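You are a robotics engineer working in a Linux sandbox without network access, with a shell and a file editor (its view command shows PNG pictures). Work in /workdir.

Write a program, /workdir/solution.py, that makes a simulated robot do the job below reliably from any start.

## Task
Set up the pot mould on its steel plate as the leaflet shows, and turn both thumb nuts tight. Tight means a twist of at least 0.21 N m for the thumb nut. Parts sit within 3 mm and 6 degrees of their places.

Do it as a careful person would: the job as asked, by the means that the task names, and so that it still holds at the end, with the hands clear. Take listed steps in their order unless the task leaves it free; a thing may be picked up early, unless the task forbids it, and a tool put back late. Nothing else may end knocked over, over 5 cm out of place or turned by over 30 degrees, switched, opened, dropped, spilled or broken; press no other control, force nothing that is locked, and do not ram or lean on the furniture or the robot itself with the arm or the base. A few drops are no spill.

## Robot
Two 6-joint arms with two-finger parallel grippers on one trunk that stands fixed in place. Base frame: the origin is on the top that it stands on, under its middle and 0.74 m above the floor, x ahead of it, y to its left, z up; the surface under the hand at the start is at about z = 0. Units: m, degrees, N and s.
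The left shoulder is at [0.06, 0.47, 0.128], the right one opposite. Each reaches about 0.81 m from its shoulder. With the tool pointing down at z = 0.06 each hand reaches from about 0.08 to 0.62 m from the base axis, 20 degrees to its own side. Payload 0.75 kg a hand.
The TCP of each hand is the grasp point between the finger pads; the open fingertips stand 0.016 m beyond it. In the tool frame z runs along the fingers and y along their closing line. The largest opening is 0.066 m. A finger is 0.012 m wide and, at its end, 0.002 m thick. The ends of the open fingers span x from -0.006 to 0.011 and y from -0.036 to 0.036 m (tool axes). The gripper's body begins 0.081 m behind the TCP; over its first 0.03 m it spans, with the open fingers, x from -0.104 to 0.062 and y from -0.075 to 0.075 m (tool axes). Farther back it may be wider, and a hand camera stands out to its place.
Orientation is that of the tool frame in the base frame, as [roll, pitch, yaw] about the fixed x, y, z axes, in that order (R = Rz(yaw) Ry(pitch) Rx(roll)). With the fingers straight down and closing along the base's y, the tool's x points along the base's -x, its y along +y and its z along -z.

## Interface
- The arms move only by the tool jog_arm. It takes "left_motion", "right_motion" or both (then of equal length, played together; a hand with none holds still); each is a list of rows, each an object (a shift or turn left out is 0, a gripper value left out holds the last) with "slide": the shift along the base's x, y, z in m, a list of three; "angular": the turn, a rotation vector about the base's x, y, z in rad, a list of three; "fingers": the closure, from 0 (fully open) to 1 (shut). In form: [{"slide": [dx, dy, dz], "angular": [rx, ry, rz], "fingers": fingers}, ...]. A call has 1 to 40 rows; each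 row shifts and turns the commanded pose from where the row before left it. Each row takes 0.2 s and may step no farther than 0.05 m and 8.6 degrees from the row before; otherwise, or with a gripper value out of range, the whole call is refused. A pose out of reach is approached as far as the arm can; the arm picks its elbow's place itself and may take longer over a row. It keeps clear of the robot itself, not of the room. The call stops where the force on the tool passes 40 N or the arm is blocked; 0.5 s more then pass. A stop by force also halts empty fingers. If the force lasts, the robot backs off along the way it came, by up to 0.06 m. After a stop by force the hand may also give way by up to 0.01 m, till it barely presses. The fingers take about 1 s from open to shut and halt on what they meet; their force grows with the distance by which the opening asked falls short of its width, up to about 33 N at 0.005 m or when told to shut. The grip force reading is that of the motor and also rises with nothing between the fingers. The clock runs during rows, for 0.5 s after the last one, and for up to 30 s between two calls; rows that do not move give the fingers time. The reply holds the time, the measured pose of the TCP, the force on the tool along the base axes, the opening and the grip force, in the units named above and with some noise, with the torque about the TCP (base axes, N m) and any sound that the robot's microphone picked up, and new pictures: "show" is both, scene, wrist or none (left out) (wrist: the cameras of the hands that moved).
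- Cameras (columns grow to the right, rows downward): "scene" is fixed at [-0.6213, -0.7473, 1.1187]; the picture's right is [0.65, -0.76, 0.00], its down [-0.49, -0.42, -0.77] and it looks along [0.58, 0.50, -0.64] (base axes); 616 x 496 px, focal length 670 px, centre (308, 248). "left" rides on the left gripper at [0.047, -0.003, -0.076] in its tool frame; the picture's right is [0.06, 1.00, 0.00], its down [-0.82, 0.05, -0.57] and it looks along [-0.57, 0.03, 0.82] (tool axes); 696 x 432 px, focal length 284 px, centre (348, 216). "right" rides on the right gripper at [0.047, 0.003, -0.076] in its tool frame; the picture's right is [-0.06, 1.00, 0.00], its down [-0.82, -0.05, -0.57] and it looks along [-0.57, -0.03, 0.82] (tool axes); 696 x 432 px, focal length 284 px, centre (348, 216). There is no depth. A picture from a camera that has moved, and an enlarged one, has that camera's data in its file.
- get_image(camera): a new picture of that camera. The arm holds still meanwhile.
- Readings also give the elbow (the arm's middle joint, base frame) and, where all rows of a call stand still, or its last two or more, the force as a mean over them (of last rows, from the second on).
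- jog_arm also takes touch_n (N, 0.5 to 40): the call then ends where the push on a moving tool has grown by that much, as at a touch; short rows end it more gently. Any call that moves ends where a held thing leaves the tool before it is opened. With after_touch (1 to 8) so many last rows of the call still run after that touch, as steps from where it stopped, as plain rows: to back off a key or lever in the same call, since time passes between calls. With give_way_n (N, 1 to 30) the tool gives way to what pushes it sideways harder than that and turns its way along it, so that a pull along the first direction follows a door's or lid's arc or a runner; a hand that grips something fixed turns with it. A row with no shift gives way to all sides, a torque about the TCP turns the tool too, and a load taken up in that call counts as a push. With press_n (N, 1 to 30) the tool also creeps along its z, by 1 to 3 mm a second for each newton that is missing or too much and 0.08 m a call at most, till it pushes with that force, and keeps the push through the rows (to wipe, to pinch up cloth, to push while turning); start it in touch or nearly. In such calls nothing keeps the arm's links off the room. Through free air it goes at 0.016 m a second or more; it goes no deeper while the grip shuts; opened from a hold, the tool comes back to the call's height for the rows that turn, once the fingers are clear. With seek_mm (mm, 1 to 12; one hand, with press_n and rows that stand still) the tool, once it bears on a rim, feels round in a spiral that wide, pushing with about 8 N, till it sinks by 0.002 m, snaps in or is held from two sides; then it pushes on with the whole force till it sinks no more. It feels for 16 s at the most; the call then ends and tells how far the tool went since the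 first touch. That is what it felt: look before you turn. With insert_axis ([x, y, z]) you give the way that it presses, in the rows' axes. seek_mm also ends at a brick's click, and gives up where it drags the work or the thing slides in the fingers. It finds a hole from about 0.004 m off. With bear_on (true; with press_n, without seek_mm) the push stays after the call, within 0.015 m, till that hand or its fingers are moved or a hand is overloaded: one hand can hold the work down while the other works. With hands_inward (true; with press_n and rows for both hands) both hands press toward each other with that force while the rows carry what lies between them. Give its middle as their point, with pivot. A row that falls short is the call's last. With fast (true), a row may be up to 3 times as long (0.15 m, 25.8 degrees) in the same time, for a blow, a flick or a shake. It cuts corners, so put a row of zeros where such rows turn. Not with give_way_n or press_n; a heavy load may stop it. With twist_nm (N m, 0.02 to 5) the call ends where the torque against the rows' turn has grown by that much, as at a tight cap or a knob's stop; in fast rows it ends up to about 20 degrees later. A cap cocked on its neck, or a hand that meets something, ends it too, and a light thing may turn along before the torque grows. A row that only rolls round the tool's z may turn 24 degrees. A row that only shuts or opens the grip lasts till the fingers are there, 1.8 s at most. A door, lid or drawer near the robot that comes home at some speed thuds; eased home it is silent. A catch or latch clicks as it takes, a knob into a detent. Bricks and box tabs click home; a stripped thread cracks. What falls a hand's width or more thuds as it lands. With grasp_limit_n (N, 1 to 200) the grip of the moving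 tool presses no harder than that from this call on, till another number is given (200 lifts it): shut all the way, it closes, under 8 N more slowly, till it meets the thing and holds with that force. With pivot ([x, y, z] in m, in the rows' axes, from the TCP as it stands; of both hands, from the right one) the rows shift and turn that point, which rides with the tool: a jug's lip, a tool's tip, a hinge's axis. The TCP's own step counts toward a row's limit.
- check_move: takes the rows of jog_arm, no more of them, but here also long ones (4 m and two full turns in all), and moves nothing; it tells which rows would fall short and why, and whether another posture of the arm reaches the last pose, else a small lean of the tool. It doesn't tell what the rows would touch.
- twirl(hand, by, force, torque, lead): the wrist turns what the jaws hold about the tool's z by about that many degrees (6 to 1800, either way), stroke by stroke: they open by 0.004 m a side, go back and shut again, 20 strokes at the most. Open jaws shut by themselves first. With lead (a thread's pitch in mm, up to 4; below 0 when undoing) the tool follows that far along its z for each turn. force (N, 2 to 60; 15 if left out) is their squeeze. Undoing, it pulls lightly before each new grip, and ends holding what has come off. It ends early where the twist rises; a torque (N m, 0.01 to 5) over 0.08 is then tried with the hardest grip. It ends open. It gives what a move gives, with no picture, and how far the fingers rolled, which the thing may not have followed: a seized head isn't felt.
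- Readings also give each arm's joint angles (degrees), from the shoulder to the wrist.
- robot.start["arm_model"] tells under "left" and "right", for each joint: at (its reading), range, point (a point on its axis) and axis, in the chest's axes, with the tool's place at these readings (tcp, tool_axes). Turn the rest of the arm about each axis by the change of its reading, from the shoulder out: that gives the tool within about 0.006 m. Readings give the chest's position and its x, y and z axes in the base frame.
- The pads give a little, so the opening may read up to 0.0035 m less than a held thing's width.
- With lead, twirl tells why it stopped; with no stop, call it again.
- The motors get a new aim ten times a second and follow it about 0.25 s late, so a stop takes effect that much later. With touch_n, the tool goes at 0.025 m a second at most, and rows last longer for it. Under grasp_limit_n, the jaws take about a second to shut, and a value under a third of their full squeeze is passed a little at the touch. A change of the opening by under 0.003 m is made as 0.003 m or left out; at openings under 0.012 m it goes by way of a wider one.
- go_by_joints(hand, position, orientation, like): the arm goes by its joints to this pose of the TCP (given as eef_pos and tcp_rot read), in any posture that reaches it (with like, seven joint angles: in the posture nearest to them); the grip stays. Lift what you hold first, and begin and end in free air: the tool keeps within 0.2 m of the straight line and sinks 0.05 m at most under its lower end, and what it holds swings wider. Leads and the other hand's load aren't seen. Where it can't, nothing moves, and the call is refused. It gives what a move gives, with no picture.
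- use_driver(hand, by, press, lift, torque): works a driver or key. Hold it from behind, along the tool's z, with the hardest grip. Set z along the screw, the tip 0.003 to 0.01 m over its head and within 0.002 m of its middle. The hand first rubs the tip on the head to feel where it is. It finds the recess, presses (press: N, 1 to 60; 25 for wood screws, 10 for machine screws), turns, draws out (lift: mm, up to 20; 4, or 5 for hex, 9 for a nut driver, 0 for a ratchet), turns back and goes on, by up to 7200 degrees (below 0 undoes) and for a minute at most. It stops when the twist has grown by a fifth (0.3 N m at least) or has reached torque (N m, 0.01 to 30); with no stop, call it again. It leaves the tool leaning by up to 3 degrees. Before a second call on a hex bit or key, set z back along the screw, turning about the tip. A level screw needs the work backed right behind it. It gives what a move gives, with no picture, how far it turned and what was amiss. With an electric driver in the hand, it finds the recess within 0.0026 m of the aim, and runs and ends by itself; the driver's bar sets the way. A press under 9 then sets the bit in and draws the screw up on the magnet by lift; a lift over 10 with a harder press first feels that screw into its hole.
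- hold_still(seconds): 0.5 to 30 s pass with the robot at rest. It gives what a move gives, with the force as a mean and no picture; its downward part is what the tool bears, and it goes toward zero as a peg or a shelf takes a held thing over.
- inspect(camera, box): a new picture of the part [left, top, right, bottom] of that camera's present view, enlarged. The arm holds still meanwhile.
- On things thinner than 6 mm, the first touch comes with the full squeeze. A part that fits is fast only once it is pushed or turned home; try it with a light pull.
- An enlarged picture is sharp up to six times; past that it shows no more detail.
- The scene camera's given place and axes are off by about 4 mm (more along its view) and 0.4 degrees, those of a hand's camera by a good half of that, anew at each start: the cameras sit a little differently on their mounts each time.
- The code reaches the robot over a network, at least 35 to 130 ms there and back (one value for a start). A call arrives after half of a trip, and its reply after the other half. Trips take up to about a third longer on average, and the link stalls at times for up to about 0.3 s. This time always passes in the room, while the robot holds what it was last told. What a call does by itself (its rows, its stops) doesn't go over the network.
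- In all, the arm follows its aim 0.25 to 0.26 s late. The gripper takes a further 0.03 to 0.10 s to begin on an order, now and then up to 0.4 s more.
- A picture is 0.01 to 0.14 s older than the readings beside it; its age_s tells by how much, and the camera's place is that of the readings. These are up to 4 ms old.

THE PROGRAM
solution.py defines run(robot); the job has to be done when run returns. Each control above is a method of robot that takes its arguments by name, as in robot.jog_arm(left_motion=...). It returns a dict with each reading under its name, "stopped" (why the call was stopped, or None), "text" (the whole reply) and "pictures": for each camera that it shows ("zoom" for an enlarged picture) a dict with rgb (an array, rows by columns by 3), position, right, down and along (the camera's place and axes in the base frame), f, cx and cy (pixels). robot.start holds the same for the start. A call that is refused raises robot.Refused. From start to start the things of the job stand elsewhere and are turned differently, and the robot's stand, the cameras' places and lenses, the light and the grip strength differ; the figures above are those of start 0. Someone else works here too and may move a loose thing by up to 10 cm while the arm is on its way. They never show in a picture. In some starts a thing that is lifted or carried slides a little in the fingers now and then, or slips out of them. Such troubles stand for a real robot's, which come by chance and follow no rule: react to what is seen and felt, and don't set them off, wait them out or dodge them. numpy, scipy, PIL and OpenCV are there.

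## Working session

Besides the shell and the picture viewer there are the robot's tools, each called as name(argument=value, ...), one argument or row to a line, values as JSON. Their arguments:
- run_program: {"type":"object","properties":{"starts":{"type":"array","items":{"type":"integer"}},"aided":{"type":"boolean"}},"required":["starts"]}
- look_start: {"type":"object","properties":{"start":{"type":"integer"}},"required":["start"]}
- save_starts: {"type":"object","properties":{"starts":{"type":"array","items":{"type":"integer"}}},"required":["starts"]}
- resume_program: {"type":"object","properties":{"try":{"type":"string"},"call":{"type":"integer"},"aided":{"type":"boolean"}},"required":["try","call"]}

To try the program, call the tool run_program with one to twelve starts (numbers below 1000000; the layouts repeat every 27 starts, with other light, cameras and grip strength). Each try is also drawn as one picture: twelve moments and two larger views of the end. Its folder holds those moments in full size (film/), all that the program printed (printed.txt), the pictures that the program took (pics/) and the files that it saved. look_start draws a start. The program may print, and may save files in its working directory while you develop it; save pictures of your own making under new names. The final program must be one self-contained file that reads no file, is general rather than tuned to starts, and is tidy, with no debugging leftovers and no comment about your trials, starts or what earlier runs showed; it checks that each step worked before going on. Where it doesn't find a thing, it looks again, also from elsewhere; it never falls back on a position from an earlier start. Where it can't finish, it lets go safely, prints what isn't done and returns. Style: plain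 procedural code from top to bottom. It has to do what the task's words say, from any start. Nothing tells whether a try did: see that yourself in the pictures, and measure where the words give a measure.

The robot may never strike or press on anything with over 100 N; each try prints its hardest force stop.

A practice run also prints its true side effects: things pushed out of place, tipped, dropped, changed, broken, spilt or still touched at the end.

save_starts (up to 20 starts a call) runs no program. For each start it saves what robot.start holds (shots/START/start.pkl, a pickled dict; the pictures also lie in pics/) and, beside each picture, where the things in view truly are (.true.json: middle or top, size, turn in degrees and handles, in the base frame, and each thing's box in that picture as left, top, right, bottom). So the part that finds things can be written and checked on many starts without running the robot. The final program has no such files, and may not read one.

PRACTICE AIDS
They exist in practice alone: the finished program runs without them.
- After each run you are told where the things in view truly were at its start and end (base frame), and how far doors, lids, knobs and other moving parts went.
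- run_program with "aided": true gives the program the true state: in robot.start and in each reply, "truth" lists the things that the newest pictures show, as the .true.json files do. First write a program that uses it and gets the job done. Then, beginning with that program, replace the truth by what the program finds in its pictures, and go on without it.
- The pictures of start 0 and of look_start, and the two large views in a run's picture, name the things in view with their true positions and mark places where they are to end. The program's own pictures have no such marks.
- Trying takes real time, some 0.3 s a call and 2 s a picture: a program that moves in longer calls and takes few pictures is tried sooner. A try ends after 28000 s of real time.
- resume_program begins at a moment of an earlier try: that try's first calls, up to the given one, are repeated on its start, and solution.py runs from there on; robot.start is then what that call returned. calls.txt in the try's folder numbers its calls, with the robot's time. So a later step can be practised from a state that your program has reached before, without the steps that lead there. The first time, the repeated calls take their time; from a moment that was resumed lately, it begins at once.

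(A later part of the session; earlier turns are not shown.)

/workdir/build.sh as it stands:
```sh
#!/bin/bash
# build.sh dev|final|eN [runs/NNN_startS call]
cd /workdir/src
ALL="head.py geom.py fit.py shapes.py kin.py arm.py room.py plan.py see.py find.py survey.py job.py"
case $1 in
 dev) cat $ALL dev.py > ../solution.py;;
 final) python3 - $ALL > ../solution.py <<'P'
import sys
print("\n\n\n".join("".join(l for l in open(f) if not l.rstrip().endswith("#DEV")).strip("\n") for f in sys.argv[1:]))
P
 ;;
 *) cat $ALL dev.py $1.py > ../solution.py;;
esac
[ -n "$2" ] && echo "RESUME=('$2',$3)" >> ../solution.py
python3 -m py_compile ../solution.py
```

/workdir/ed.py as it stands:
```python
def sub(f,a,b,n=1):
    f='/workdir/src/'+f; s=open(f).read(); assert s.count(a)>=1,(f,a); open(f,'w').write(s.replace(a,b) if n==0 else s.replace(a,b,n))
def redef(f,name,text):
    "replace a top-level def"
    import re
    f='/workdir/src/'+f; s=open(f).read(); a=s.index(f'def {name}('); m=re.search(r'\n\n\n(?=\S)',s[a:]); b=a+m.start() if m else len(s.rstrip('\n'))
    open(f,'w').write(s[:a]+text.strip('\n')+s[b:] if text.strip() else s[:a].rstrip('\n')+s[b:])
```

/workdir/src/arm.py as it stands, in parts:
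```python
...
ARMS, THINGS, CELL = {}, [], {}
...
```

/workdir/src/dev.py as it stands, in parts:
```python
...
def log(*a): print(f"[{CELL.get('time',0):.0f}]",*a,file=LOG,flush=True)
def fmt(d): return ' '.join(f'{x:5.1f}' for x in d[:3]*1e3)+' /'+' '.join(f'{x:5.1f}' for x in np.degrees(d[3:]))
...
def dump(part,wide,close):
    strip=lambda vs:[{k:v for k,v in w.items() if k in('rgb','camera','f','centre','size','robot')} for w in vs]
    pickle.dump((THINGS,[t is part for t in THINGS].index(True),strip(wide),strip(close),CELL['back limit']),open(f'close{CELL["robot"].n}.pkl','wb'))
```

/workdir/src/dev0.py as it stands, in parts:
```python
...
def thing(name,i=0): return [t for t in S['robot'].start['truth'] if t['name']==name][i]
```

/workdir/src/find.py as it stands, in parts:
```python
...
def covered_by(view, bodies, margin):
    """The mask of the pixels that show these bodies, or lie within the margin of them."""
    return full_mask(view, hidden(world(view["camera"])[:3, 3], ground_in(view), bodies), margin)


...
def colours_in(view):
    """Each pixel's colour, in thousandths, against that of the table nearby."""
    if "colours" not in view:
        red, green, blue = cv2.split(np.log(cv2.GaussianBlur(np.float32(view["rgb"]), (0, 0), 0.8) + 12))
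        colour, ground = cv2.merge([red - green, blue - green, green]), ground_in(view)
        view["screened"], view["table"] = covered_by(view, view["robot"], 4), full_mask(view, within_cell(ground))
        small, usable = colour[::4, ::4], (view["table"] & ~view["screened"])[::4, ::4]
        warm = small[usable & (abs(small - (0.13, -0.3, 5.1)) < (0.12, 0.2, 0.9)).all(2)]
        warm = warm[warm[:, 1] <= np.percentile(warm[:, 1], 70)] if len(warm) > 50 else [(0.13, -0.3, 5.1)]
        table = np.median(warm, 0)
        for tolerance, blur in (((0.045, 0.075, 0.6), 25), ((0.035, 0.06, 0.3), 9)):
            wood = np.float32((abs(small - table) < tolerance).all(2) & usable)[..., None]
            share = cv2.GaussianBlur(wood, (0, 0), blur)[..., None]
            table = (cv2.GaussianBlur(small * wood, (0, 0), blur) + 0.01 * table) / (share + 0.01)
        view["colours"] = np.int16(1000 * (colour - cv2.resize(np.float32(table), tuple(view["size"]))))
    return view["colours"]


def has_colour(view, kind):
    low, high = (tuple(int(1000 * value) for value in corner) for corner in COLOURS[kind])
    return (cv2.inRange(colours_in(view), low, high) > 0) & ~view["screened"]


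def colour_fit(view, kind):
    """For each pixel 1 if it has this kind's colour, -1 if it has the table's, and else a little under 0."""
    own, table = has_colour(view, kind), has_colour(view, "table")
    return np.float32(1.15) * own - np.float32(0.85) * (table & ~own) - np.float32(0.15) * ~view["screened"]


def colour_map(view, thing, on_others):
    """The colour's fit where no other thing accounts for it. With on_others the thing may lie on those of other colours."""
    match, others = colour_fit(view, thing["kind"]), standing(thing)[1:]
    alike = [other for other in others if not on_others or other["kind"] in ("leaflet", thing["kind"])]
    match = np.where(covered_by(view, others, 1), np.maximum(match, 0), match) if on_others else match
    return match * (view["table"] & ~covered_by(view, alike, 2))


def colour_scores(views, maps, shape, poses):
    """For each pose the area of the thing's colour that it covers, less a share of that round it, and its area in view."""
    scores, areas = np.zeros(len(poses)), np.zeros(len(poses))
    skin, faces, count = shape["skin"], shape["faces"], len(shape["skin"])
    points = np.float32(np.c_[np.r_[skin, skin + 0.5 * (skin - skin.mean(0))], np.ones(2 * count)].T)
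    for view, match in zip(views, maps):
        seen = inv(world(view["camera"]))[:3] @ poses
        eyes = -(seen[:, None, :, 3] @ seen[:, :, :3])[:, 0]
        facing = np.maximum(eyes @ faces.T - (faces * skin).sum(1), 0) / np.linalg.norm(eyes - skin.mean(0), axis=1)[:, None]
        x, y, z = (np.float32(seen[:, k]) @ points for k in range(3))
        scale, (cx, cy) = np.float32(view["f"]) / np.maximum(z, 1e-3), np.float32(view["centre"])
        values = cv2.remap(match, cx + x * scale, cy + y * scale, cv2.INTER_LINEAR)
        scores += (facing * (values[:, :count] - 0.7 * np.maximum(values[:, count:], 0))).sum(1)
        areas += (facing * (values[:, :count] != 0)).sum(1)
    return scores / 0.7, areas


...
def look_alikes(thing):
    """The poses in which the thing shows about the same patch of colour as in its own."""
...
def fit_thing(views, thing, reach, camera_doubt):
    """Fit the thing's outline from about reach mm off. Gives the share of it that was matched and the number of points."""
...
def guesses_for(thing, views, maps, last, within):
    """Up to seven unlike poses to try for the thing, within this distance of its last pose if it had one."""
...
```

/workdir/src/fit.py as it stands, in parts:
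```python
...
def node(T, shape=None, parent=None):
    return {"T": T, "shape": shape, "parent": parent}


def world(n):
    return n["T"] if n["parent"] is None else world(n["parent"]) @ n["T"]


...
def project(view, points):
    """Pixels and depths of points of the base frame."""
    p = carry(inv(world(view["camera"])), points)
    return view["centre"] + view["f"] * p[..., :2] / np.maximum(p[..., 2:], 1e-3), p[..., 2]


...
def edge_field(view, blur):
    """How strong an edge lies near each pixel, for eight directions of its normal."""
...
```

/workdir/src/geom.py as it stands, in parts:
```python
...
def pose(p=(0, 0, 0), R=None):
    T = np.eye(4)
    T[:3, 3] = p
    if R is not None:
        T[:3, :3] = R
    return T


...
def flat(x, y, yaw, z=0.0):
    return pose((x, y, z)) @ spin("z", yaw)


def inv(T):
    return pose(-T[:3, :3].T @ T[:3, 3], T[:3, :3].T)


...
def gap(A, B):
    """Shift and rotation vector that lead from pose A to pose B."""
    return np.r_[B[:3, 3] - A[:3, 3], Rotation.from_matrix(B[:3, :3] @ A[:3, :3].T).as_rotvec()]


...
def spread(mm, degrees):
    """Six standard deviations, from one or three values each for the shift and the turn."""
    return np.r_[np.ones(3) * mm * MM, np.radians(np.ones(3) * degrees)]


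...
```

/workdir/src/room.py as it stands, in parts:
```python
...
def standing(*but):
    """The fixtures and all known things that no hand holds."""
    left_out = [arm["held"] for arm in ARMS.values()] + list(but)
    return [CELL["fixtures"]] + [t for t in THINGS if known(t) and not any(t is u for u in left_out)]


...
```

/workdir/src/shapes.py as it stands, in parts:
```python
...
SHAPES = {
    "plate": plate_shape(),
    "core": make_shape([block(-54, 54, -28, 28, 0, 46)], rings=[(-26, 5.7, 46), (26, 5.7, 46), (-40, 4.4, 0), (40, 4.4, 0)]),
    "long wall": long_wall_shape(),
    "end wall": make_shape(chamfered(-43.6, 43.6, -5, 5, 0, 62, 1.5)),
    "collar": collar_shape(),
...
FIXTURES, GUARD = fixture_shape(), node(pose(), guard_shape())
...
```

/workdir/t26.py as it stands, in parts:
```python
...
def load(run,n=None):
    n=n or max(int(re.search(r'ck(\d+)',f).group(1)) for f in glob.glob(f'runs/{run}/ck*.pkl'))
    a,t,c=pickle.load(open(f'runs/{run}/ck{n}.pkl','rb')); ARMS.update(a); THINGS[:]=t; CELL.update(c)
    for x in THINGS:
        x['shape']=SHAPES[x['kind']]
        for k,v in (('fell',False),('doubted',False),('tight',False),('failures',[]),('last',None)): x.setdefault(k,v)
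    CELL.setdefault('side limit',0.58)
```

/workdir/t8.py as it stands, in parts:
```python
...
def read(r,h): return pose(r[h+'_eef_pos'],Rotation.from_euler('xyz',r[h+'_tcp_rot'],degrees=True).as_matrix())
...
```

```bash
cd /workdir && cat > src/e19.py <<'E'
_find=find
def find(thing, views, roughly=False, within=np.inf):
    if thing['kind']=='long wall':
        strip=lambda vs:[{k:v for k,v in w.items() if k in('rgb','camera','f','centre','size','robot')} for w in vs]
        pickle.dump((THINGS,strip(views),CELL['back limit']),open('views.pkl','wb')); raise SystemExit
    return _find(thing,views,roughly,within)
E
./build.sh e19 runs/039_start70 29; cat t32.py | head -30; cat t26.py
```

```text
exec(open('t26.py').read().replace('LOG=sys.stdout',"LOG=open('/dev/null','w')"))
def case(s,n,run='037'):
    T,i,w,c,b=pickle.load(open(f'runs/{run}_start{s}/close{n}.pkl','rb'))
    THINGS[:]=T; CELL.update({'back limit':b,'fixtures':node(pose(),FIXTURES),'plate':T[0]})
    for v in w+c: v['tone']=cv2.GaussianBlur(np.log(np.float32(v['rgb'])+25),(0,0),0.7); v['fields']={}
    return T[i],w,c
if __name__=='__main__':
    rows=[]
    for s,n in ((7,849),(11,579),(2,334),(10,320)):
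        part,w,c=case(s,n); find(part,w); print(fit_thing(c,part,4,HAND_SPREAD),part['T'][:3,2].round(1))
        ims=[]
        for v in c:
            # rectified face that is up, 6 px per mm, near both long edges
            up=np.sign(part['T'][2,1])
            xs=np.linspace(-50,50,200); zs=np.r_[np.arange(-6,10,1/6),np.arange(52,68,1/6)]
            P=np.array([[(x,5*up,z) for x in xs] for z in zs])*MM
            im=sample(v['rgb'],project(v,carry(part['T'],P.reshape(-1,3)))[0].reshape(len(zs),len(xs),2))
            im[96]=255; ims.append(cv2.resize(im,(380,192)))
        rows.append(np.hstack(ims))
    cv2.imwrite('v/a.png',np.vstack(rows)[...,::-1])
import pickle,sys,glob,re
exec(open('solution.py').read().replace("LOG=open('log.txt','w')","LOG=sys.stdout"))
def load(run,n=None):
    n=n or max(int(re.search(r'ck(\d+)',f).group(1)) for f in glob.glob(f'runs/{run}/ck*.pkl'))
    a,t,c=pickle.load(open(f'runs/{run}/ck{n}.pkl','rb')); ARMS.update(a); THINGS[:]=t; CELL.update(c)
    for x in THINGS:
        x['shape']=SHAPES[x['kind']]
        for k,v in (('fell',False),('doubted',False),('tight',False),('failures',[]),('last',None)): x.setdefault(k,v)
    CELL.setdefault('side limit',0.58)
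```

resume_program(
  try="039_start70",
  call=29,
)

```text
start 70: the program ran to its end; ended at 97 s after 14 calls; force stops 0; side effects: none; picture: runs/042_start70/film.png
truly, at the start (base frame, m): mould plate middle [0.182, -0.065, 0.051], turned -93.0 degrees; mould core middle [0.046, -0.282, 0.023], turned -90.0 degrees; long wall middle [-0.107, 0.24, 0.031], turned 110.0 degrees; end wall middle [0.084, 0.262, 0.031], turned -87.0 degrees; long wall middle [0.048, 0.192, 0.031], turned 94.0 degrees; end wall middle [0.229, 0.147, 0.031], turned -92.0 degrees; collar middle [0.296, -0.339, 0.006], turned 48.0 degrees; clamp bar middle [-0.128, -0.27, 0.007], turned 113.0 degrees; drain pin middle [0.002, 0.309, 0.03], turned 101.0 degrees; thumb nut middle [0.317, 0.051, 0.009], turned 136.0 degrees; thumb nut middle [0.325, -0.054, 0.009], turned 51.0 degrees; leaflet middle [0.365, 0.309, 0.133], turned -94.0 degrees; pin holder middle [0.218, 0.305, 0.011], turned -90.0 degrees
truly, at the end (base frame, m): mould plate middle [0.182, -0.065, 0.051], turned -93.0 degrees; mould core middle [0.046, -0.282, 0.023], turned -90.0 degrees; long wall middle [-0.107, 0.24, 0.031], turned 110.0 degrees; end wall middle [0.084, 0.262, 0.031], turned -87.0 degrees; long wall middle [0.048, 0.192, 0.031], turned 94.0 degrees; end wall middle [0.229, 0.147, 0.031], turned -92.0 degrees; collar middle [0.296, -0.339, 0.006], turned 48.0 degrees; clamp bar middle [-0.128, -0.27, 0.007], turned 113.0 degrees; drain pin middle [0.002, 0.309, 0.03], turned 101.0 degrees; thumb nut middle [0.317, 0.051, 0.009], turned 136.0 degrees; thumb nut middle [0.325, -0.054, 0.009], turned 51.0 degrees; leaflet middle [0.365, 0.309, 0.133], turned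 -94.0 degrees; pin holder middle [0.218, 0.305, 0.011], turned -90.0 degrees
```

```bash
cd /workdir && ./build.sh dev && cat > t37.py <<'E'
exec(open('t26.py').read())
def vcase(f):
    T,w,b=pickle.load(open(f,'rb'))
    THINGS[:]=T; CELL.update({'back limit':b,'fixtures':node(pose(),FIXTURES),'plate':T[0]})
    for v in w: v['tone']=cv2.GaussianBlur(np.log(np.float32(v['rgb'])+25),(0,0),0.7); v['fields']={}
    return w
if __name__=='__main__':
    w=vcase('runs/042_start70/views.pkl'); th=[t for t in THINGS if t['kind']=='long wall'][0]
    ims=[]
    for v in w:
        m=colour_map(v,th,False); im=np.clip(v['rgb'],0,255).astype(np.uint8).copy(); im[m>0.3]=(im[m>0.3]*0.5+(0,127,0)).astype(np.uint8)
        ims.append(cv2.resize(im,(522,324)))
        for P in ((0.048,0.192,0.04),(-0.107,0.24,0.04)):
            p=project(v,np.array([P]))[0][0].astype(int)
            if (p>=0).all() and (p<v['size']).all(): print(P,colours_in(v)[p[1],p[0]],end=' ')
        print()
    ims+= [ims[0]*0]*(-len(ims)%3)
    cv2.imwrite('v/a.png',np.vstack([np.hstack(ims[k:k+3]) for k in range(0,len(ims),3)])[...,::-1])
E
python3 t37.py
```

```text
(0.048, 0.192, 0.04) [ -11  -13 -399] (-0.107, 0.24, 0.04) [  -43   113 -2034] 

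(0.048, 0.192, 0.04) [ -30   43 -137] (-0.107, 0.24, 0.04) [-42 106 -67] 

(0.048, 0.192, 0.04) [-218  152 -284] (-0.107, 0.24, 0.04) [-209   96 -254] 

(0.048, 0.192, 0.04) [-155   70   77] 
```

View /workdir/v/a.png

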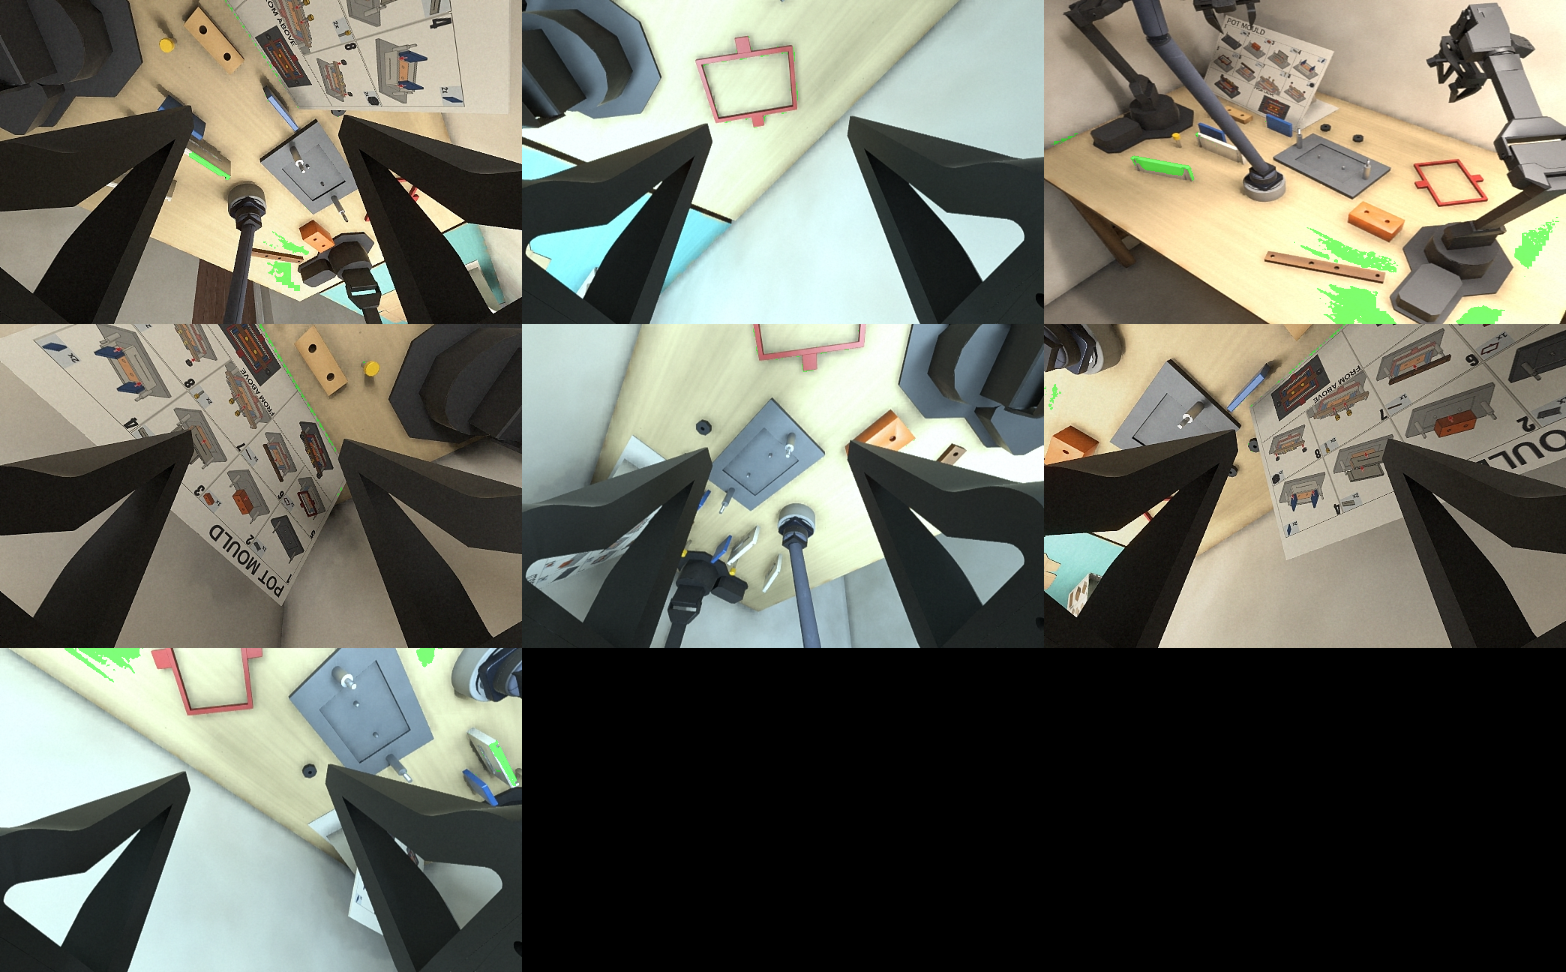

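```bash
cd /workdir && grep -l "find(" t*.py | xargs ls -t | head -5; ls shots | tr '\n' ' '; sed -n '/^def edge_field/,/^def fit/p' src/fit.py; cat $(grep -l "find(" t*.py | xargs grep -l shots | xargs ls -t | head -1)
```

```text
t33.py
t32.py
t18.py
t13.py
0 1 10 11 12 13 14 15 16 17 18 19 2 20 21 22 23 24 25 26 3 4 5 6 7 8 9 def edge_field(view, blur):
    """How strong an edge lies near each pixel, for eight directions of its normal."""
    if blur not in view["fields"]:
        tone = cv2.GaussianBlur(view["tone"], (0, 0), 0.6)
        gx, gy = cv2.Sobel(tone, -1, 1, 0, scale=1 / 8), cv2.Sobel(tone, -1, 0, 1, scale=1 / 8)
        xx, xy, yy = (gx * gx).sum(2), (gx * gy).sum(2), (gy * gy).sum(2)
        strength = np.sqrt(xx + yy)
        strength = np.maximum(strength - cv2.morphologyEx(strength, cv2.MORPH_OPEN, np.ones((5, 5), np.uint8)), 0)
        strength = strength ** 2 / (strength ** 2 + 0.03 ** 2)
        direction = np.arctan2(2 * xy, xx - yy) / 2
        disc = cv2.getStructuringElement(cv2.MORPH_ELLIPSE, (2 * int(blur) + 1,) * 2)
        layers = [strength * np.cos(direction - k * np.pi / 8) ** 16 for k in range(8)]
        view["fields"][blur] = np.array([cv2.GaussianBlur(cv2.dilate(np.uint8(255 * a), disc), (0, 0), 0.5 + blur / 2)
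                                         for a in layers])
    return view["fields"][blur]


def edge_scores(view, body, bodies, poses, blur, most=300):
    """The summed edge support for the body at each of these poses near its own, and the number of points."""
    points, tangents = outline(view, body, bodies)
    if not len(points):
        return np.zeros(len(poses)), 0
    some = np.linspace(0, len(points) - 1, min(most, len(points))).astype(int)
    normals = edge_normals(view, world(body), points[some], tangents[some])[1]
    layer = np.round(np.arctan2(normals[:, 1], normals[:, 0]) * 8 / np.pi).astype(int) % 8
    pixels = project(view, carry_all(poses, points[some]))[0]
    u = np.clip(np.round(pixels), 0, view["size"] - 1).astype(int)
    support = edge_field(view, blur)[layer, u[..., 1], u[..., 0]] * in_frame(view, pixels)
    return support.mean(1) / 255 * len(points), len(points)


def pose_grid(T, pivot, *ranges):
    """Poses round T: every mix of these shifts (mm) and turns (degrees) about the pivot."""
    d = np.stack(np.meshgrid(*ranges, indexing="ij"), -1).reshape(-1, 6)
    R = turn(np.radians(d[:, 3:]))
    poses = np.tile(np.eye(4), (len(d), 1, 1))
    poses[:, :3, :3] = R @ T[:3, :3]
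    poses[:, :3, 3] = R @ (T[:3, 3] - pivot) + pivot + d[:, :3] * MM
    return poses
import dv; dv.use('shapes','kin','arm','room','plan','see','find')
from dv import *
import time
V=len(sys.argv)>1 and sys.argv[1]=='v'
dv.log=print if V else (lambda *a:None)
KIND={'mould plate':'plate','mould core':'core','clamp bar':'bar','drain pin':'pin','thumb nut':'nut','pin holder':'holder'}
for s in [int(x) for x in sys.argv[1+V:]] or range(27):
    st=pickle.load(open(f'shots/{s}/start.pkl','rb')); CELL['fixtures']=node(pose(),FIXTURES); CELL['back limit']=.9
    for h in('left','right'): ARMS[h]=new_arm(h,st)
    tr={KIND.get(t['name'],t['name']):t for t in json.load(open(f'shots/{s}/pics/000_scene.true.json'))['things']}
    out=[]; t0=time.time()
    for k in('leaflet','plate'):
        for nm in('scene','left','right'):
            THINGS[:]=[dict(node(None,SHAPES[k]),kind=k)]; p=st['pictures'][nm]
            v=snapshot(make_view(p,node(camera_pose(p))))
            if find(THINGS[0],[v],False,nm!='scene'):
                T=THINGS[0]['T']; out.append(f"{k[0]}/{nm[0]} {np.linalg.norm(T[:2,3]-tr[k]['centre'][:2])*1e3:3.0f}mm {(yaw_of(T)-tr[k]['yaw']+90)%(180 if k=='plate' else 360)-90:4.0f}")
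            else: out.append(f"{k[0]}/{nm[0]}     -     ")
    print(f'{s:2d}',' | '.join(out),f'{time.time()-t0:.0f}s',flush=True)
```

```bash
cd /workdir && python3 - <<'E'
from ed import *
redef('find.py','colour_fit','''def outlined(view, mask):
    """The patches of the mask that are mostly bounded by edges, as a thing is and a glare on the table isn't."""
    count, patches = cv2.connectedComponents(np.uint8(mask))
    rim = mask & (cv2.erode(np.uint8(mask), np.ones((3, 3), np.uint8)) == 0)
    sharp = np.bincount(patches[rim], (edge_field(view, 2).max(0)[rim] > 90) - 0.45, count) > 0
    return mask & sharp[patches]


def colour_fit(view, kind):
    """For each pixel 1 if it has this kind's colour, -1 if it has the table's, and else a little under 0."""
    own, table = has_colour(view, kind), has_colour(view, "table")
    own = outlined(view, own) if kind == "long wall" else own
    return np.float32(1.15) * own - np.float32(0.85) * (table & ~own) - np.float32(0.15) * ~view["screened"]
''')
redef('find.py','find','''def best_fitting(thing, guesses, views, maps, roughly):
    """The pose near one of the guesses in which the thing best fits the views' edges and colours, or None if it fits in none."""
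    shape, best = thing["shape"], (0, 0, None)
    for guess in guesses:
        sizes = [colour_scores([view], [match], shape, guess[None])[1][0] * view["f"] / np.linalg.norm(gap(world(view["camera"]), guess)[:3])
                 for view, match in zip(views, maps)]
        near = [views[k] for k in np.argsort(sizes)[-4:]]
        thing["T"] = guess
        for thing["T"] in look_alikes(thing):
            share, count = fit_thing(near, thing, max(6, 60 * shape["radius"] * (1 + roughly)), spread(4, 1))
            score, area = colour_scores(views, maps, shape, thing["T"][None])
            log("    try", thing["kind"], fmt(gap(pose(), thing["T"])), round(share, 2), count, (score / (area + 1e-9)).round(2))  #DEV
            if share > 0.44 + 12 / (count + 25) and score[0] > 0.05 * area[0] and share ** 4 * count > best[0]:
                best = share ** 4 * count, share, thing["T"]
        if best[1] > 0.7 and not thing["fell"]:
            break
    return best[2]


def find(thing, views, roughly=False, within=np.inf):
    """Look for the thing in these views and note its pose. Roughly, the cameras may be some degrees off.

    Patches of its colour that turn out to be something else are left out of a second search."""
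    thing["T"] = None
    maps, refuted = [colour_map(view, thing, thing["fell"]) for view in views], []
    for _ in range(2):
        left = [np.where(covered_by(view, refuted, 3), np.minimum(match, 0), match) for view, match in zip(views, maps)]
        guesses = guesses_for(thing, views, left, thing["last"], within)
        thing["T"] = best_fitting(thing, guesses, views, maps, roughly)
        if thing["T"] is not None:
            return True
        refuted = [node(guess, thing["shape"]) for guess in guesses]
    return False
''')
E
./build.sh dev && cat >> t37.py <<'E'
    import time
    for th in [t for t in THINGS if t['kind']=='long wall']:
        t0=time.time(); print(find(th,w), th['T'] is not None and fmt(gap(pose(),th['T'])), time.time()-t0)
E
python3 t37.py | tail -32 | cut -c1-200
```

```text
[0]     try long wall -108.2 236.5   0.0 /  0.0  -0.0 110.8 0.64 266.0 [0.3]
[0]     try long wall -106.8 240.5  -0.0 / -0.0  -0.0 -70.0 0.62 285.0 [0.34]
[0]     try long wall 265.7 252.3  -0.0 / -0.0  -0.0  90.8 0.43 789.0 [-0.48]
[0]     try long wall 268.0 254.3  -0.0 /  0.0  -0.0 -89.3 0.4 839.0 [-0.57]
[0]     try long wall 270.3 266.4  -0.0 /  0.0  -0.0 -89.0 0.41 941.0 [-0.03]
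[0]     try long wall 268.2 267.2  -0.0 / -0.0  -0.0  91.1 0.38 838.0 [-0.3]
True -108.2 236.5   0.0 /  0.0  -0.0 110.8 0.7749338150024414
[0]    likely long wall [17.9  6.5  7.5  7.5  8.6  4.6  5.2  5.3  9.1  7.9  6.3  5.3] [1.06 1.27 0.9  0.06 1.12 0.77 1.26 1.41 0.06 0.65 0.88 0.85]
[0]     try long wall 264.8 252.5  -0.0 / -0.0  -0.0  90.8 0.42 773.0 [-0.64]
[0]     try long wall 267.1 254.8  -0.0 /  0.0  -0.0 -89.4 0.4 844.0 [-0.96]
[0]     try long wall 294.4 408.9   0.0 / -0.0   0.0 -57.3 0.28 121.0 [0.53]
[0]     try long wall 288.1 406.5  -0.0 / -0.0  -0.0 120.9 0.34 107.0 [-0.38]
[0]     try long wall 360.3 492.1   0.0 /  0.0  -0.0 -49.1 0.43 42.0 [-0.1]
[0]     try long wall 359.6 489.8  -0.0 /  0.0   0.0 132.8 0.49 49.0 [1.13]
[0]     try long wall 282.5 249.2  -0.0 /  0.0   0.0 -104.0 0.33 802.0 [0.41]
[0]     try long wall 285.3 254.2   0.0 / -0.0   0.0  75.8 0.31 641.0 [-0.55]
[0]     try long wall 321.1 557.9  -0.0 / -0.0   0.0 -111.0 0.29 148.0 [-0.11]
[0]     try long wall 322.8 562.3   0.0 /  0.0   0.0  68.6 0.35 156.0 [-0.05]
[0]     try long wall 260.7 471.7  -0.0 / -0.0  -0.0 137.7 0.38 56.0 [0.]
[0]     try long wall 256.3 466.0   0.0 / -0.0   0.0 -49.3 0.28 85.0 [0.14]
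[0]     try long wall 361.2 484.9  -0.0 / -0.0  -0.0 121.6 0.35 37.0 [-1.29]
[0]     try long wall 362.6 486.3   0.0 /  0.0  -0.0 -60.1 0.29 31.0 [-0.06]
[0]    likely long wall [9.  3.1 2.8 1.8 1.8 1.5 2.8 1.5 3.  1.  1.5 2.2] [0.06 1.37 0.37 0.72 1.43 0.09 0.45 0.07 0.4  0.17 0.27 1.43]
[0]     try long wall 360.3 396.5  -0.0 / -0.0  -0.0 168.8 0.46 54.0 [0.]
[0]     try long wall 357.5 387.4   0.0 / -0.0   0.0   0.2 0.52 54.0 [0.]
[0]     try long wall 295.2 423.0  -0.0 / -0.0  -0.0  66.1 0.43 249.0 [0.01]
[0]     try long wall 297.8 425.0   0.0 / -0.0  -0.0 -115.5 0.45 239.0 [-0.64]
[0]     try long wall 277.2 307.3   0.0 /  0.0  -0.0 -86.9 0.33 635.0 [-0.14]
[0]     try long wall 277.8 309.5  -0.0 / -0.0  -0.0  94.4 0.31 528.0 [-0.96]
[0]     try long wall 275.0 299.8  -0.0 /  0.0  -0.0 -88.5 0.34 414.0 [-0.26]
[0]     try long wall 277.4 299.0  -0.0 / -0.0  -0.0  97.9 0.27 341.0 [-0.95]
False False 1.5292398929595947
```

View /workdir/v/a.png

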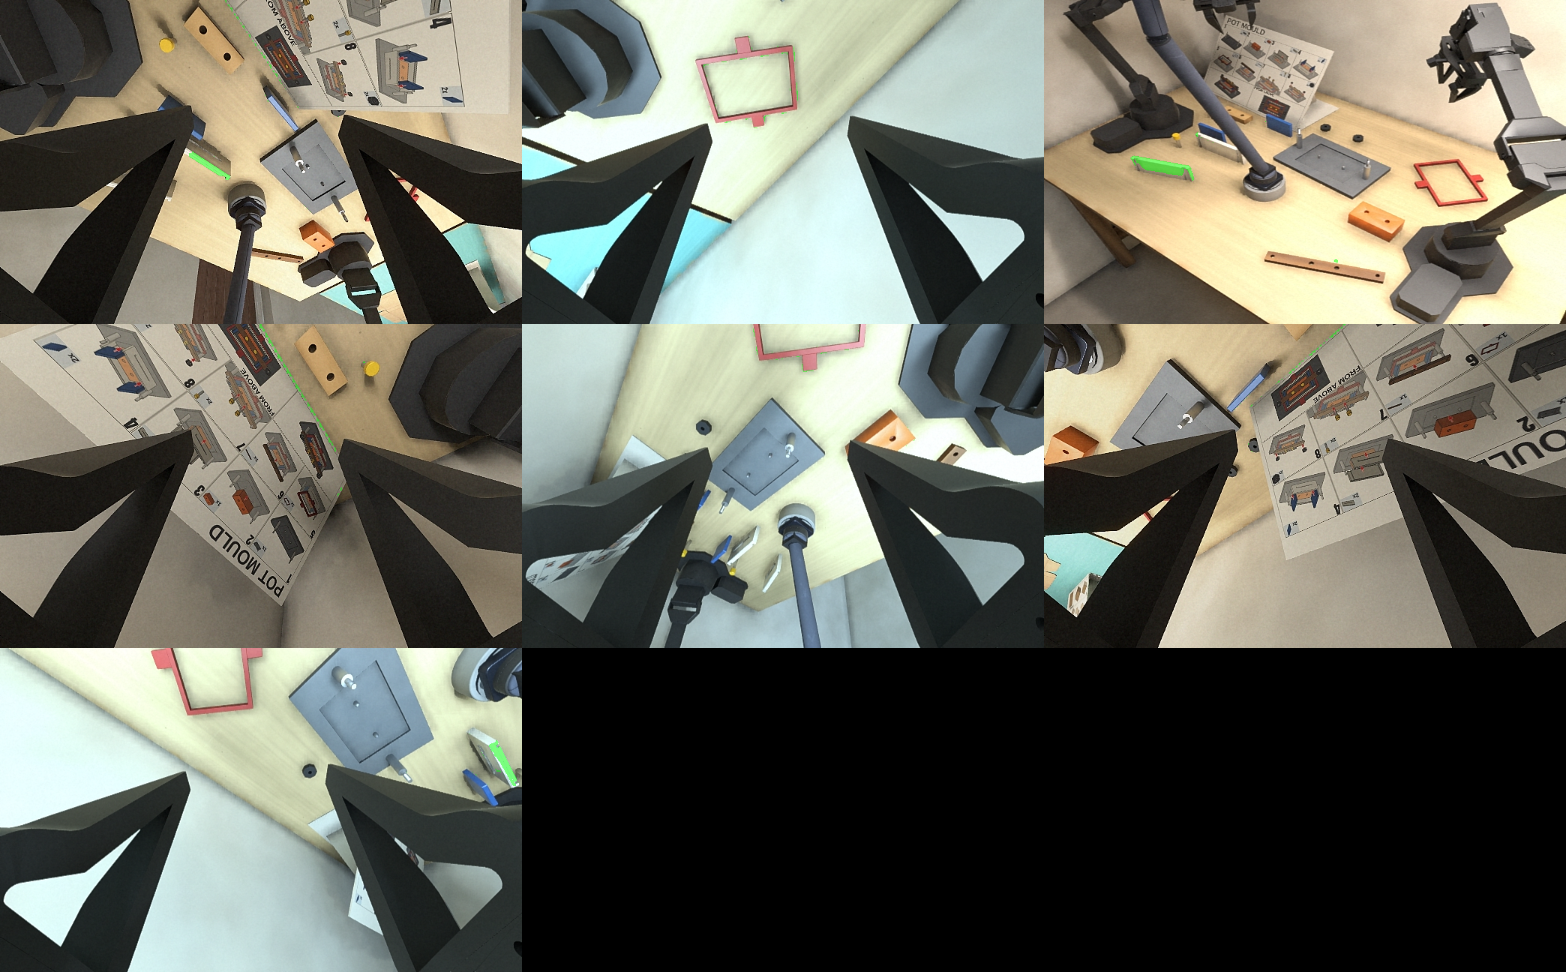

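```bash
cd /workdir && cat > t38.py <<'E'
exec(open('t37.py').read().split("if __name__")[0])
w=vcase('runs/042_start70/views.pkl'); th=[t for t in THINGS if t['kind']=='long wall'][0]
print('leaflet',fmt(gap(pose(),THINGS[1]['T'])))
maps=[colour_map(v,th,False) for v in w]
T=flat(0.048,0.192,94)
for v,m in zip(w,maps): s,a=colour_scores([v],[m],th['shape'],T[None]); print((s*1e4).round(1),(a*1e4).round(1))
print(best_fitting(th,[T],w,maps,False))
ims=[]
for k in (0,2,4,6):
    v=w[k]; p=project(v,np.array([(0.048,0.192,0.03)]))[0][0].astype(int); m=maps[k]
    im=np.clip(v['rgb'],0,255).astype(np.uint8); mm=np.zeros_like(im); mm[m>0.3]=(0,255,0); mm[m<-0.5]=(255,0,0); mm[(m<0)&(m>-0.5)]=(90,90,90)
    f=lambda a: cv2.resize(cv2.getRectSubPix(a,(120,120),(float(p[0]),float(p[1]))),(360,360),interpolation=0)
    ims.append(np.vstack([f(im),f(mm)]))
cv2.imwrite('v/a.png',np.hstack(ims)[...,::-1])
E
python3 t38.py
```

```text
leaflet 371.7 307.2   0.0 / -0.0   0.1 -94.4
[3.5] [40.9]
[0.] [0.]
[-4.6] [22.1]
[0.] [0.]
[-10.1] [47.3]
[0.] [0.]
[-5.5] [39.2]
[0]     try long wall  48.3 191.4  -0.0 /  0.0   0.0  93.7 0.61 551.0 [-0.1]
[0]     try long wall  50.6 188.7   0.0 /  0.0   0.0 -86.7 0.5 541.0 [-0.22]
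None
```

View /workdir/v/a.png

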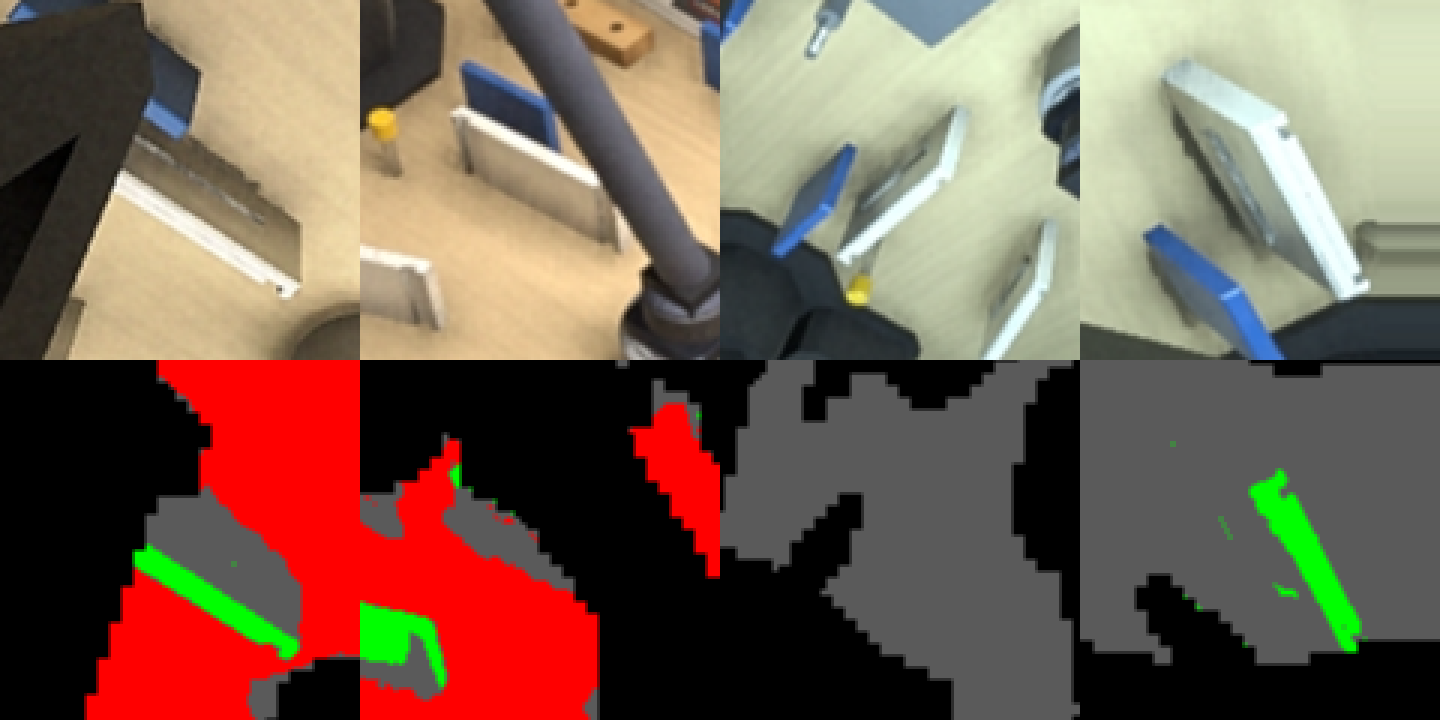

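```bash
cd /workdir && sed -n '/^def make_shape/,/^def [a-z_]*(/p' src/geom.py | head -60; cat > t39.py <<'E'
exec(open('t37.py').read().split("if __name__")[0])
import json
from PIL import Image
out={}
for d in sorted(glob.glob('runs/03[59]_start*'))+[f'shots/{s}' for s in range(27)]:
    row=[]
    for cam in('scene','left','right'):
        f=sorted(glob.glob(d+f'/pics/*_{cam}.png'),key=lambda f:int(f.split('/')[-1].split('_')[0]))[0]
        im=np.float32(Image.open(f).convert('RGB')); r,g,b=cv2.split(np.log(cv2.GaussianBlur(im,(0,0),1.5)+12)); c=cv2.merge([r-g,b-g,g])[::4,::4].reshape(-1,3)
        c=c[(c[:,2]>4.5)&(c[:,1]-0.0*c[:,0]>-0.7)]; y=c[:,0]-c[:,1]; c=c[(y>np.percentile(y,60))&(y<np.percentile(y,92))]
        row.append(np.median(c,0))
    out[d]=np.array(row)
A=np.array(list(out.values()))
for k in range(3): print(np.percentile(A[:,k],[0,5,50,95,100],axis=0).round(2).T.tolist())
print(out['runs/039_start70'].round(2))
E
python3 t39.py
```

```text
def make_shape(solids, rods=(), rings=(), lines=(), pitch=1.5, painted=slice(None)):
    """A shape: its solids, and points with tangents along its creases, rims and drawn lines.

    A rod is (x, radius, z0, z1), a ring (x, radius, z), both upright on the x axis.
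    painted picks the solids that have the thing's colour."""
    solids = list(solids) + [solid(circle(x, r, z0, 10), circle(x, r, z1, 10), True) for x, r, z0, z1 in rods]
    shape = {"planes": np.concatenate([s["planes"] for s in solids]),
             "firsts": np.cumsum([0] + [len(s["planes"]) for s in solids[:-1]]),
             "corners": np.concatenate([s["corners"] for s in solids]),
             "rods": np.array(rods, float).reshape(-1, 4) * MM}
    shape["skin"], shape["faces"] = skin_of(shape, solids[painted])
    points, tangents = [np.zeros((0, 3))], [np.zeros((0, 3))]
    around = circle(0, 0.05 * MM, 0, 32, 0.05)
    segments = [(a, b, True) for s in solids for a, b in s["edges"]]
    for a, b, crease in segments + [(np.array(a) * MM, np.array(b) * MM, False) for a, b in lines]:
        length = np.linalg.norm(b - a)
        count = int(length / (pitch * MM) + 0.6)
        along = (b - a) / length
        p = a + np.outer((np.arange(count) + 0.5) / max(count, 1), b - a)
        if crease and count:
            across = np.linalg.svd(along[None])[2][1:]
            filled = inside(shape, (p[:, None] + around[:, :2] @ across).reshape(-1, 3)).reshape(count, -1).sum(1)
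            p = p[(abs(filled - 16) > 1) & (filled < 31)]
        points.append(p)
        tangents.append(np.tile(along, (len(p), 1)))
    for x, radius, z in rings:
        count = int(np.clip(radius * 5, 16, 48))
        points.append(circle(x, radius, z, count) * MM)
        tangents.append(circle(0, 1, 0, count, np.pi / 2))
    points, tangents = np.concatenate(points), np.concatenate(tangents)
    once = np.sort(np.unique(np.round(points / MM + 0.013, 1), axis=0, return_index=True)[1])
    shape["points"], shape["tangents"] = points[once], tangents[once]
    low, high = shape["corners"].min(0), shape["corners"].max(0)
    shape["middle"], shape["radius"] = (low + high) / 2, np.linalg.norm(high - low) / 2
    return shape
[[0.04, 0.05, 0.1, 0.15, 0.17], [-0.33, -0.32, -0.25, -0.2, -0.13], [5.08, 5.14, 5.28, 5.38, 5.42]]
[[0.06, 0.08, 0.12, 0.18, 0.19], [-0.35, -0.34, -0.28, -0.2, -0.12], [4.86, 4.88, 5.03, 5.16, 5.21]]
[[-0.05, 0.06, 0.11, 0.16, 0.19], [-0.33, -0.32, -0.26, -0.2, -0.15], [5.07, 5.1, 5.29, 5.43, 5.44]]
[[ 0.1  -0.25  5.38]
 [ 0.06 -0.12  4.88]
 [-0.05 -0.15  5.37]]
```

```bash
cd /workdir && python3 - <<'E'
from ed import *
sub('find.py','''        warm = small[usable & (abs(small - (0.13, -0.3, 5.1)) < (0.12, 0.2, 0.9)).all(2)]
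''','''        usable &= ~covered_by(view, standing()[1:], 0)[::4, ::4]
        warm = small[usable & (abs(small - (0.1, -0.28, 5.1)) < (0.2, 0.22, 0.9)).all(2)]
''')
sub('find.py','''        x, y, z = (np.float32(seen[:, k])''','''        facing *= lit
        x, y, z = (np.float32(seen[:, k])''')
sub('find.py','''    for view, match in zip(views, maps):
        seen = inv(world(view["camera"]))[:3] @ poses''','''    # The white walls show their colour best where they face up. Their sides take on that of the table.
    lit = np.where(poses[:, 2, :3] @ faces.T > 0.5 * np.linalg.norm(faces, axis=1), 1, 0.2) if shape is SHAPES["long wall"] else 1
    for view, match in zip(views, maps):
        seen = inv(world(view["camera"]))[:3] @ poses''')
E
sed -i "s/    for v in w: v\['tone'\]/    for x in THINGS: x['shape']=SHAPES[x['kind']]\n    for v in w: v['tone']/" t37.py; ./build.sh dev; python3 t38.py; python3 t37.py | tail -12 | cut -c1-200; sed -n '/^def skin_of/,/^def make/p' src/geom.py
```

```text
leaflet 371.7 307.2   0.0 / -0.0   0.1 -94.4
[9.6] [17.6]
[0.] [0.]
[-0.9] [4.4]
[0.] [0.]
[5.6] [19.6]
[0.] [0.]
[5.] [18.2]
[0]     try long wall  48.3 191.4  -0.0 /  0.0   0.0  93.7 0.61 551.0 [0.29]
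[0]     try long wall  50.6 188.7   0.0 /  0.0   0.0 -86.7 0.5 541.0 [-0.03]
[[-6.42683575e-02 -9.97932652e-01  2.49286943e-05  4.83457523e-02]
 [ 9.97932652e-01 -6.42683577e-02 -6.02956544e-06  1.91350226e-01]
 [ 7.61922647e-06  2.44896477e-05  1.00000000e+00 -2.41542301e-07]
 [ 0.00000000e+00  0.00000000e+00  0.00000000e+00  1.00000000e+00]]
[0]     try long wall -108.4 238.0  -0.0 / -0.0   0.0 -69.8 0.59 282.0 [0.72]
[0]     try long wall -107.3 243.1  -0.0 / -0.0  -0.0 -70.1 0.6 284.0 [0.69]
[0]     try long wall -108.7 237.3   0.0 /  0.0  -0.0 110.8 0.64 265.0 [0.67]
[0]     try long wall -120.6 311.9   0.0 / -0.0   0.0  80.7 0.24 246.0 [0.4]
[0]     try long wall -119.4 308.4   0.0 / -0.0  -0.0 -98.9 0.23 255.0 [-0.24]
[0]     try long wall 259.7 210.5   0.0 / -0.0  -0.0  86.3 0.55 629.0 [-0.2]
[0]     try long wall 271.4 207.0   0.0 /  0.0  -0.0 -97.6 0.45 737.0 [0.95]
[0]     try long wall 271.6 319.3  -0.0 /  0.0  -0.0 -84.7 0.32 571.0 [-0.31]
[0]     try long wall 268.1 318.5  -0.0 / -0.0  -0.0  88.0 0.45 526.0 [-0.8]
[0]     try long wall 279.7 412.3   0.0 /  0.0   0.0 106.3 0.34 212.0 [-0.54]
[0]     try long wall 279.4 416.6   0.0 / -0.0   0.0 -75.9 0.35 268.0 [-0.54]
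True -108.7 237.3   0.0 /  0.0  -0.0 110.8 1.0003747940063477
def skin_of(shape, solids, count=120):
    """Points spread evenly over the outer faces, and their normals, each as long as the area that it stands for."""
    facets, normals = (np.concatenate([s[key] for s in solids]) for key in ("facets", "normals"))
    areas = np.cumsum(np.linalg.norm(np.cross(facets[:, 1] - facets[:, 0], facets[:, 2] - facets[:, 0]), axis=1) / 2)
    which = np.searchsorted(areas, (np.arange(count) + 0.5) / count * areas[-1])
    u = np.outer(np.arange(count) + 0.5, (0.7549, 0.5698)) % 1
    u = np.where(u.sum(1, keepdims=True) > 1, 1 - u, u)
    points = np.einsum("nk,nki->ni", np.c_[u, 1 - u.sum(1)], facets[which])
    outer = ~inside(shape, points + 0.1 * MM * normals[which])
    return points[outer], normals[which][outer] * areas[-1] / count


def make_shape(solids, rods=(), rings=(), lines=(), pitch=1.5, painted=slice(None)):
```

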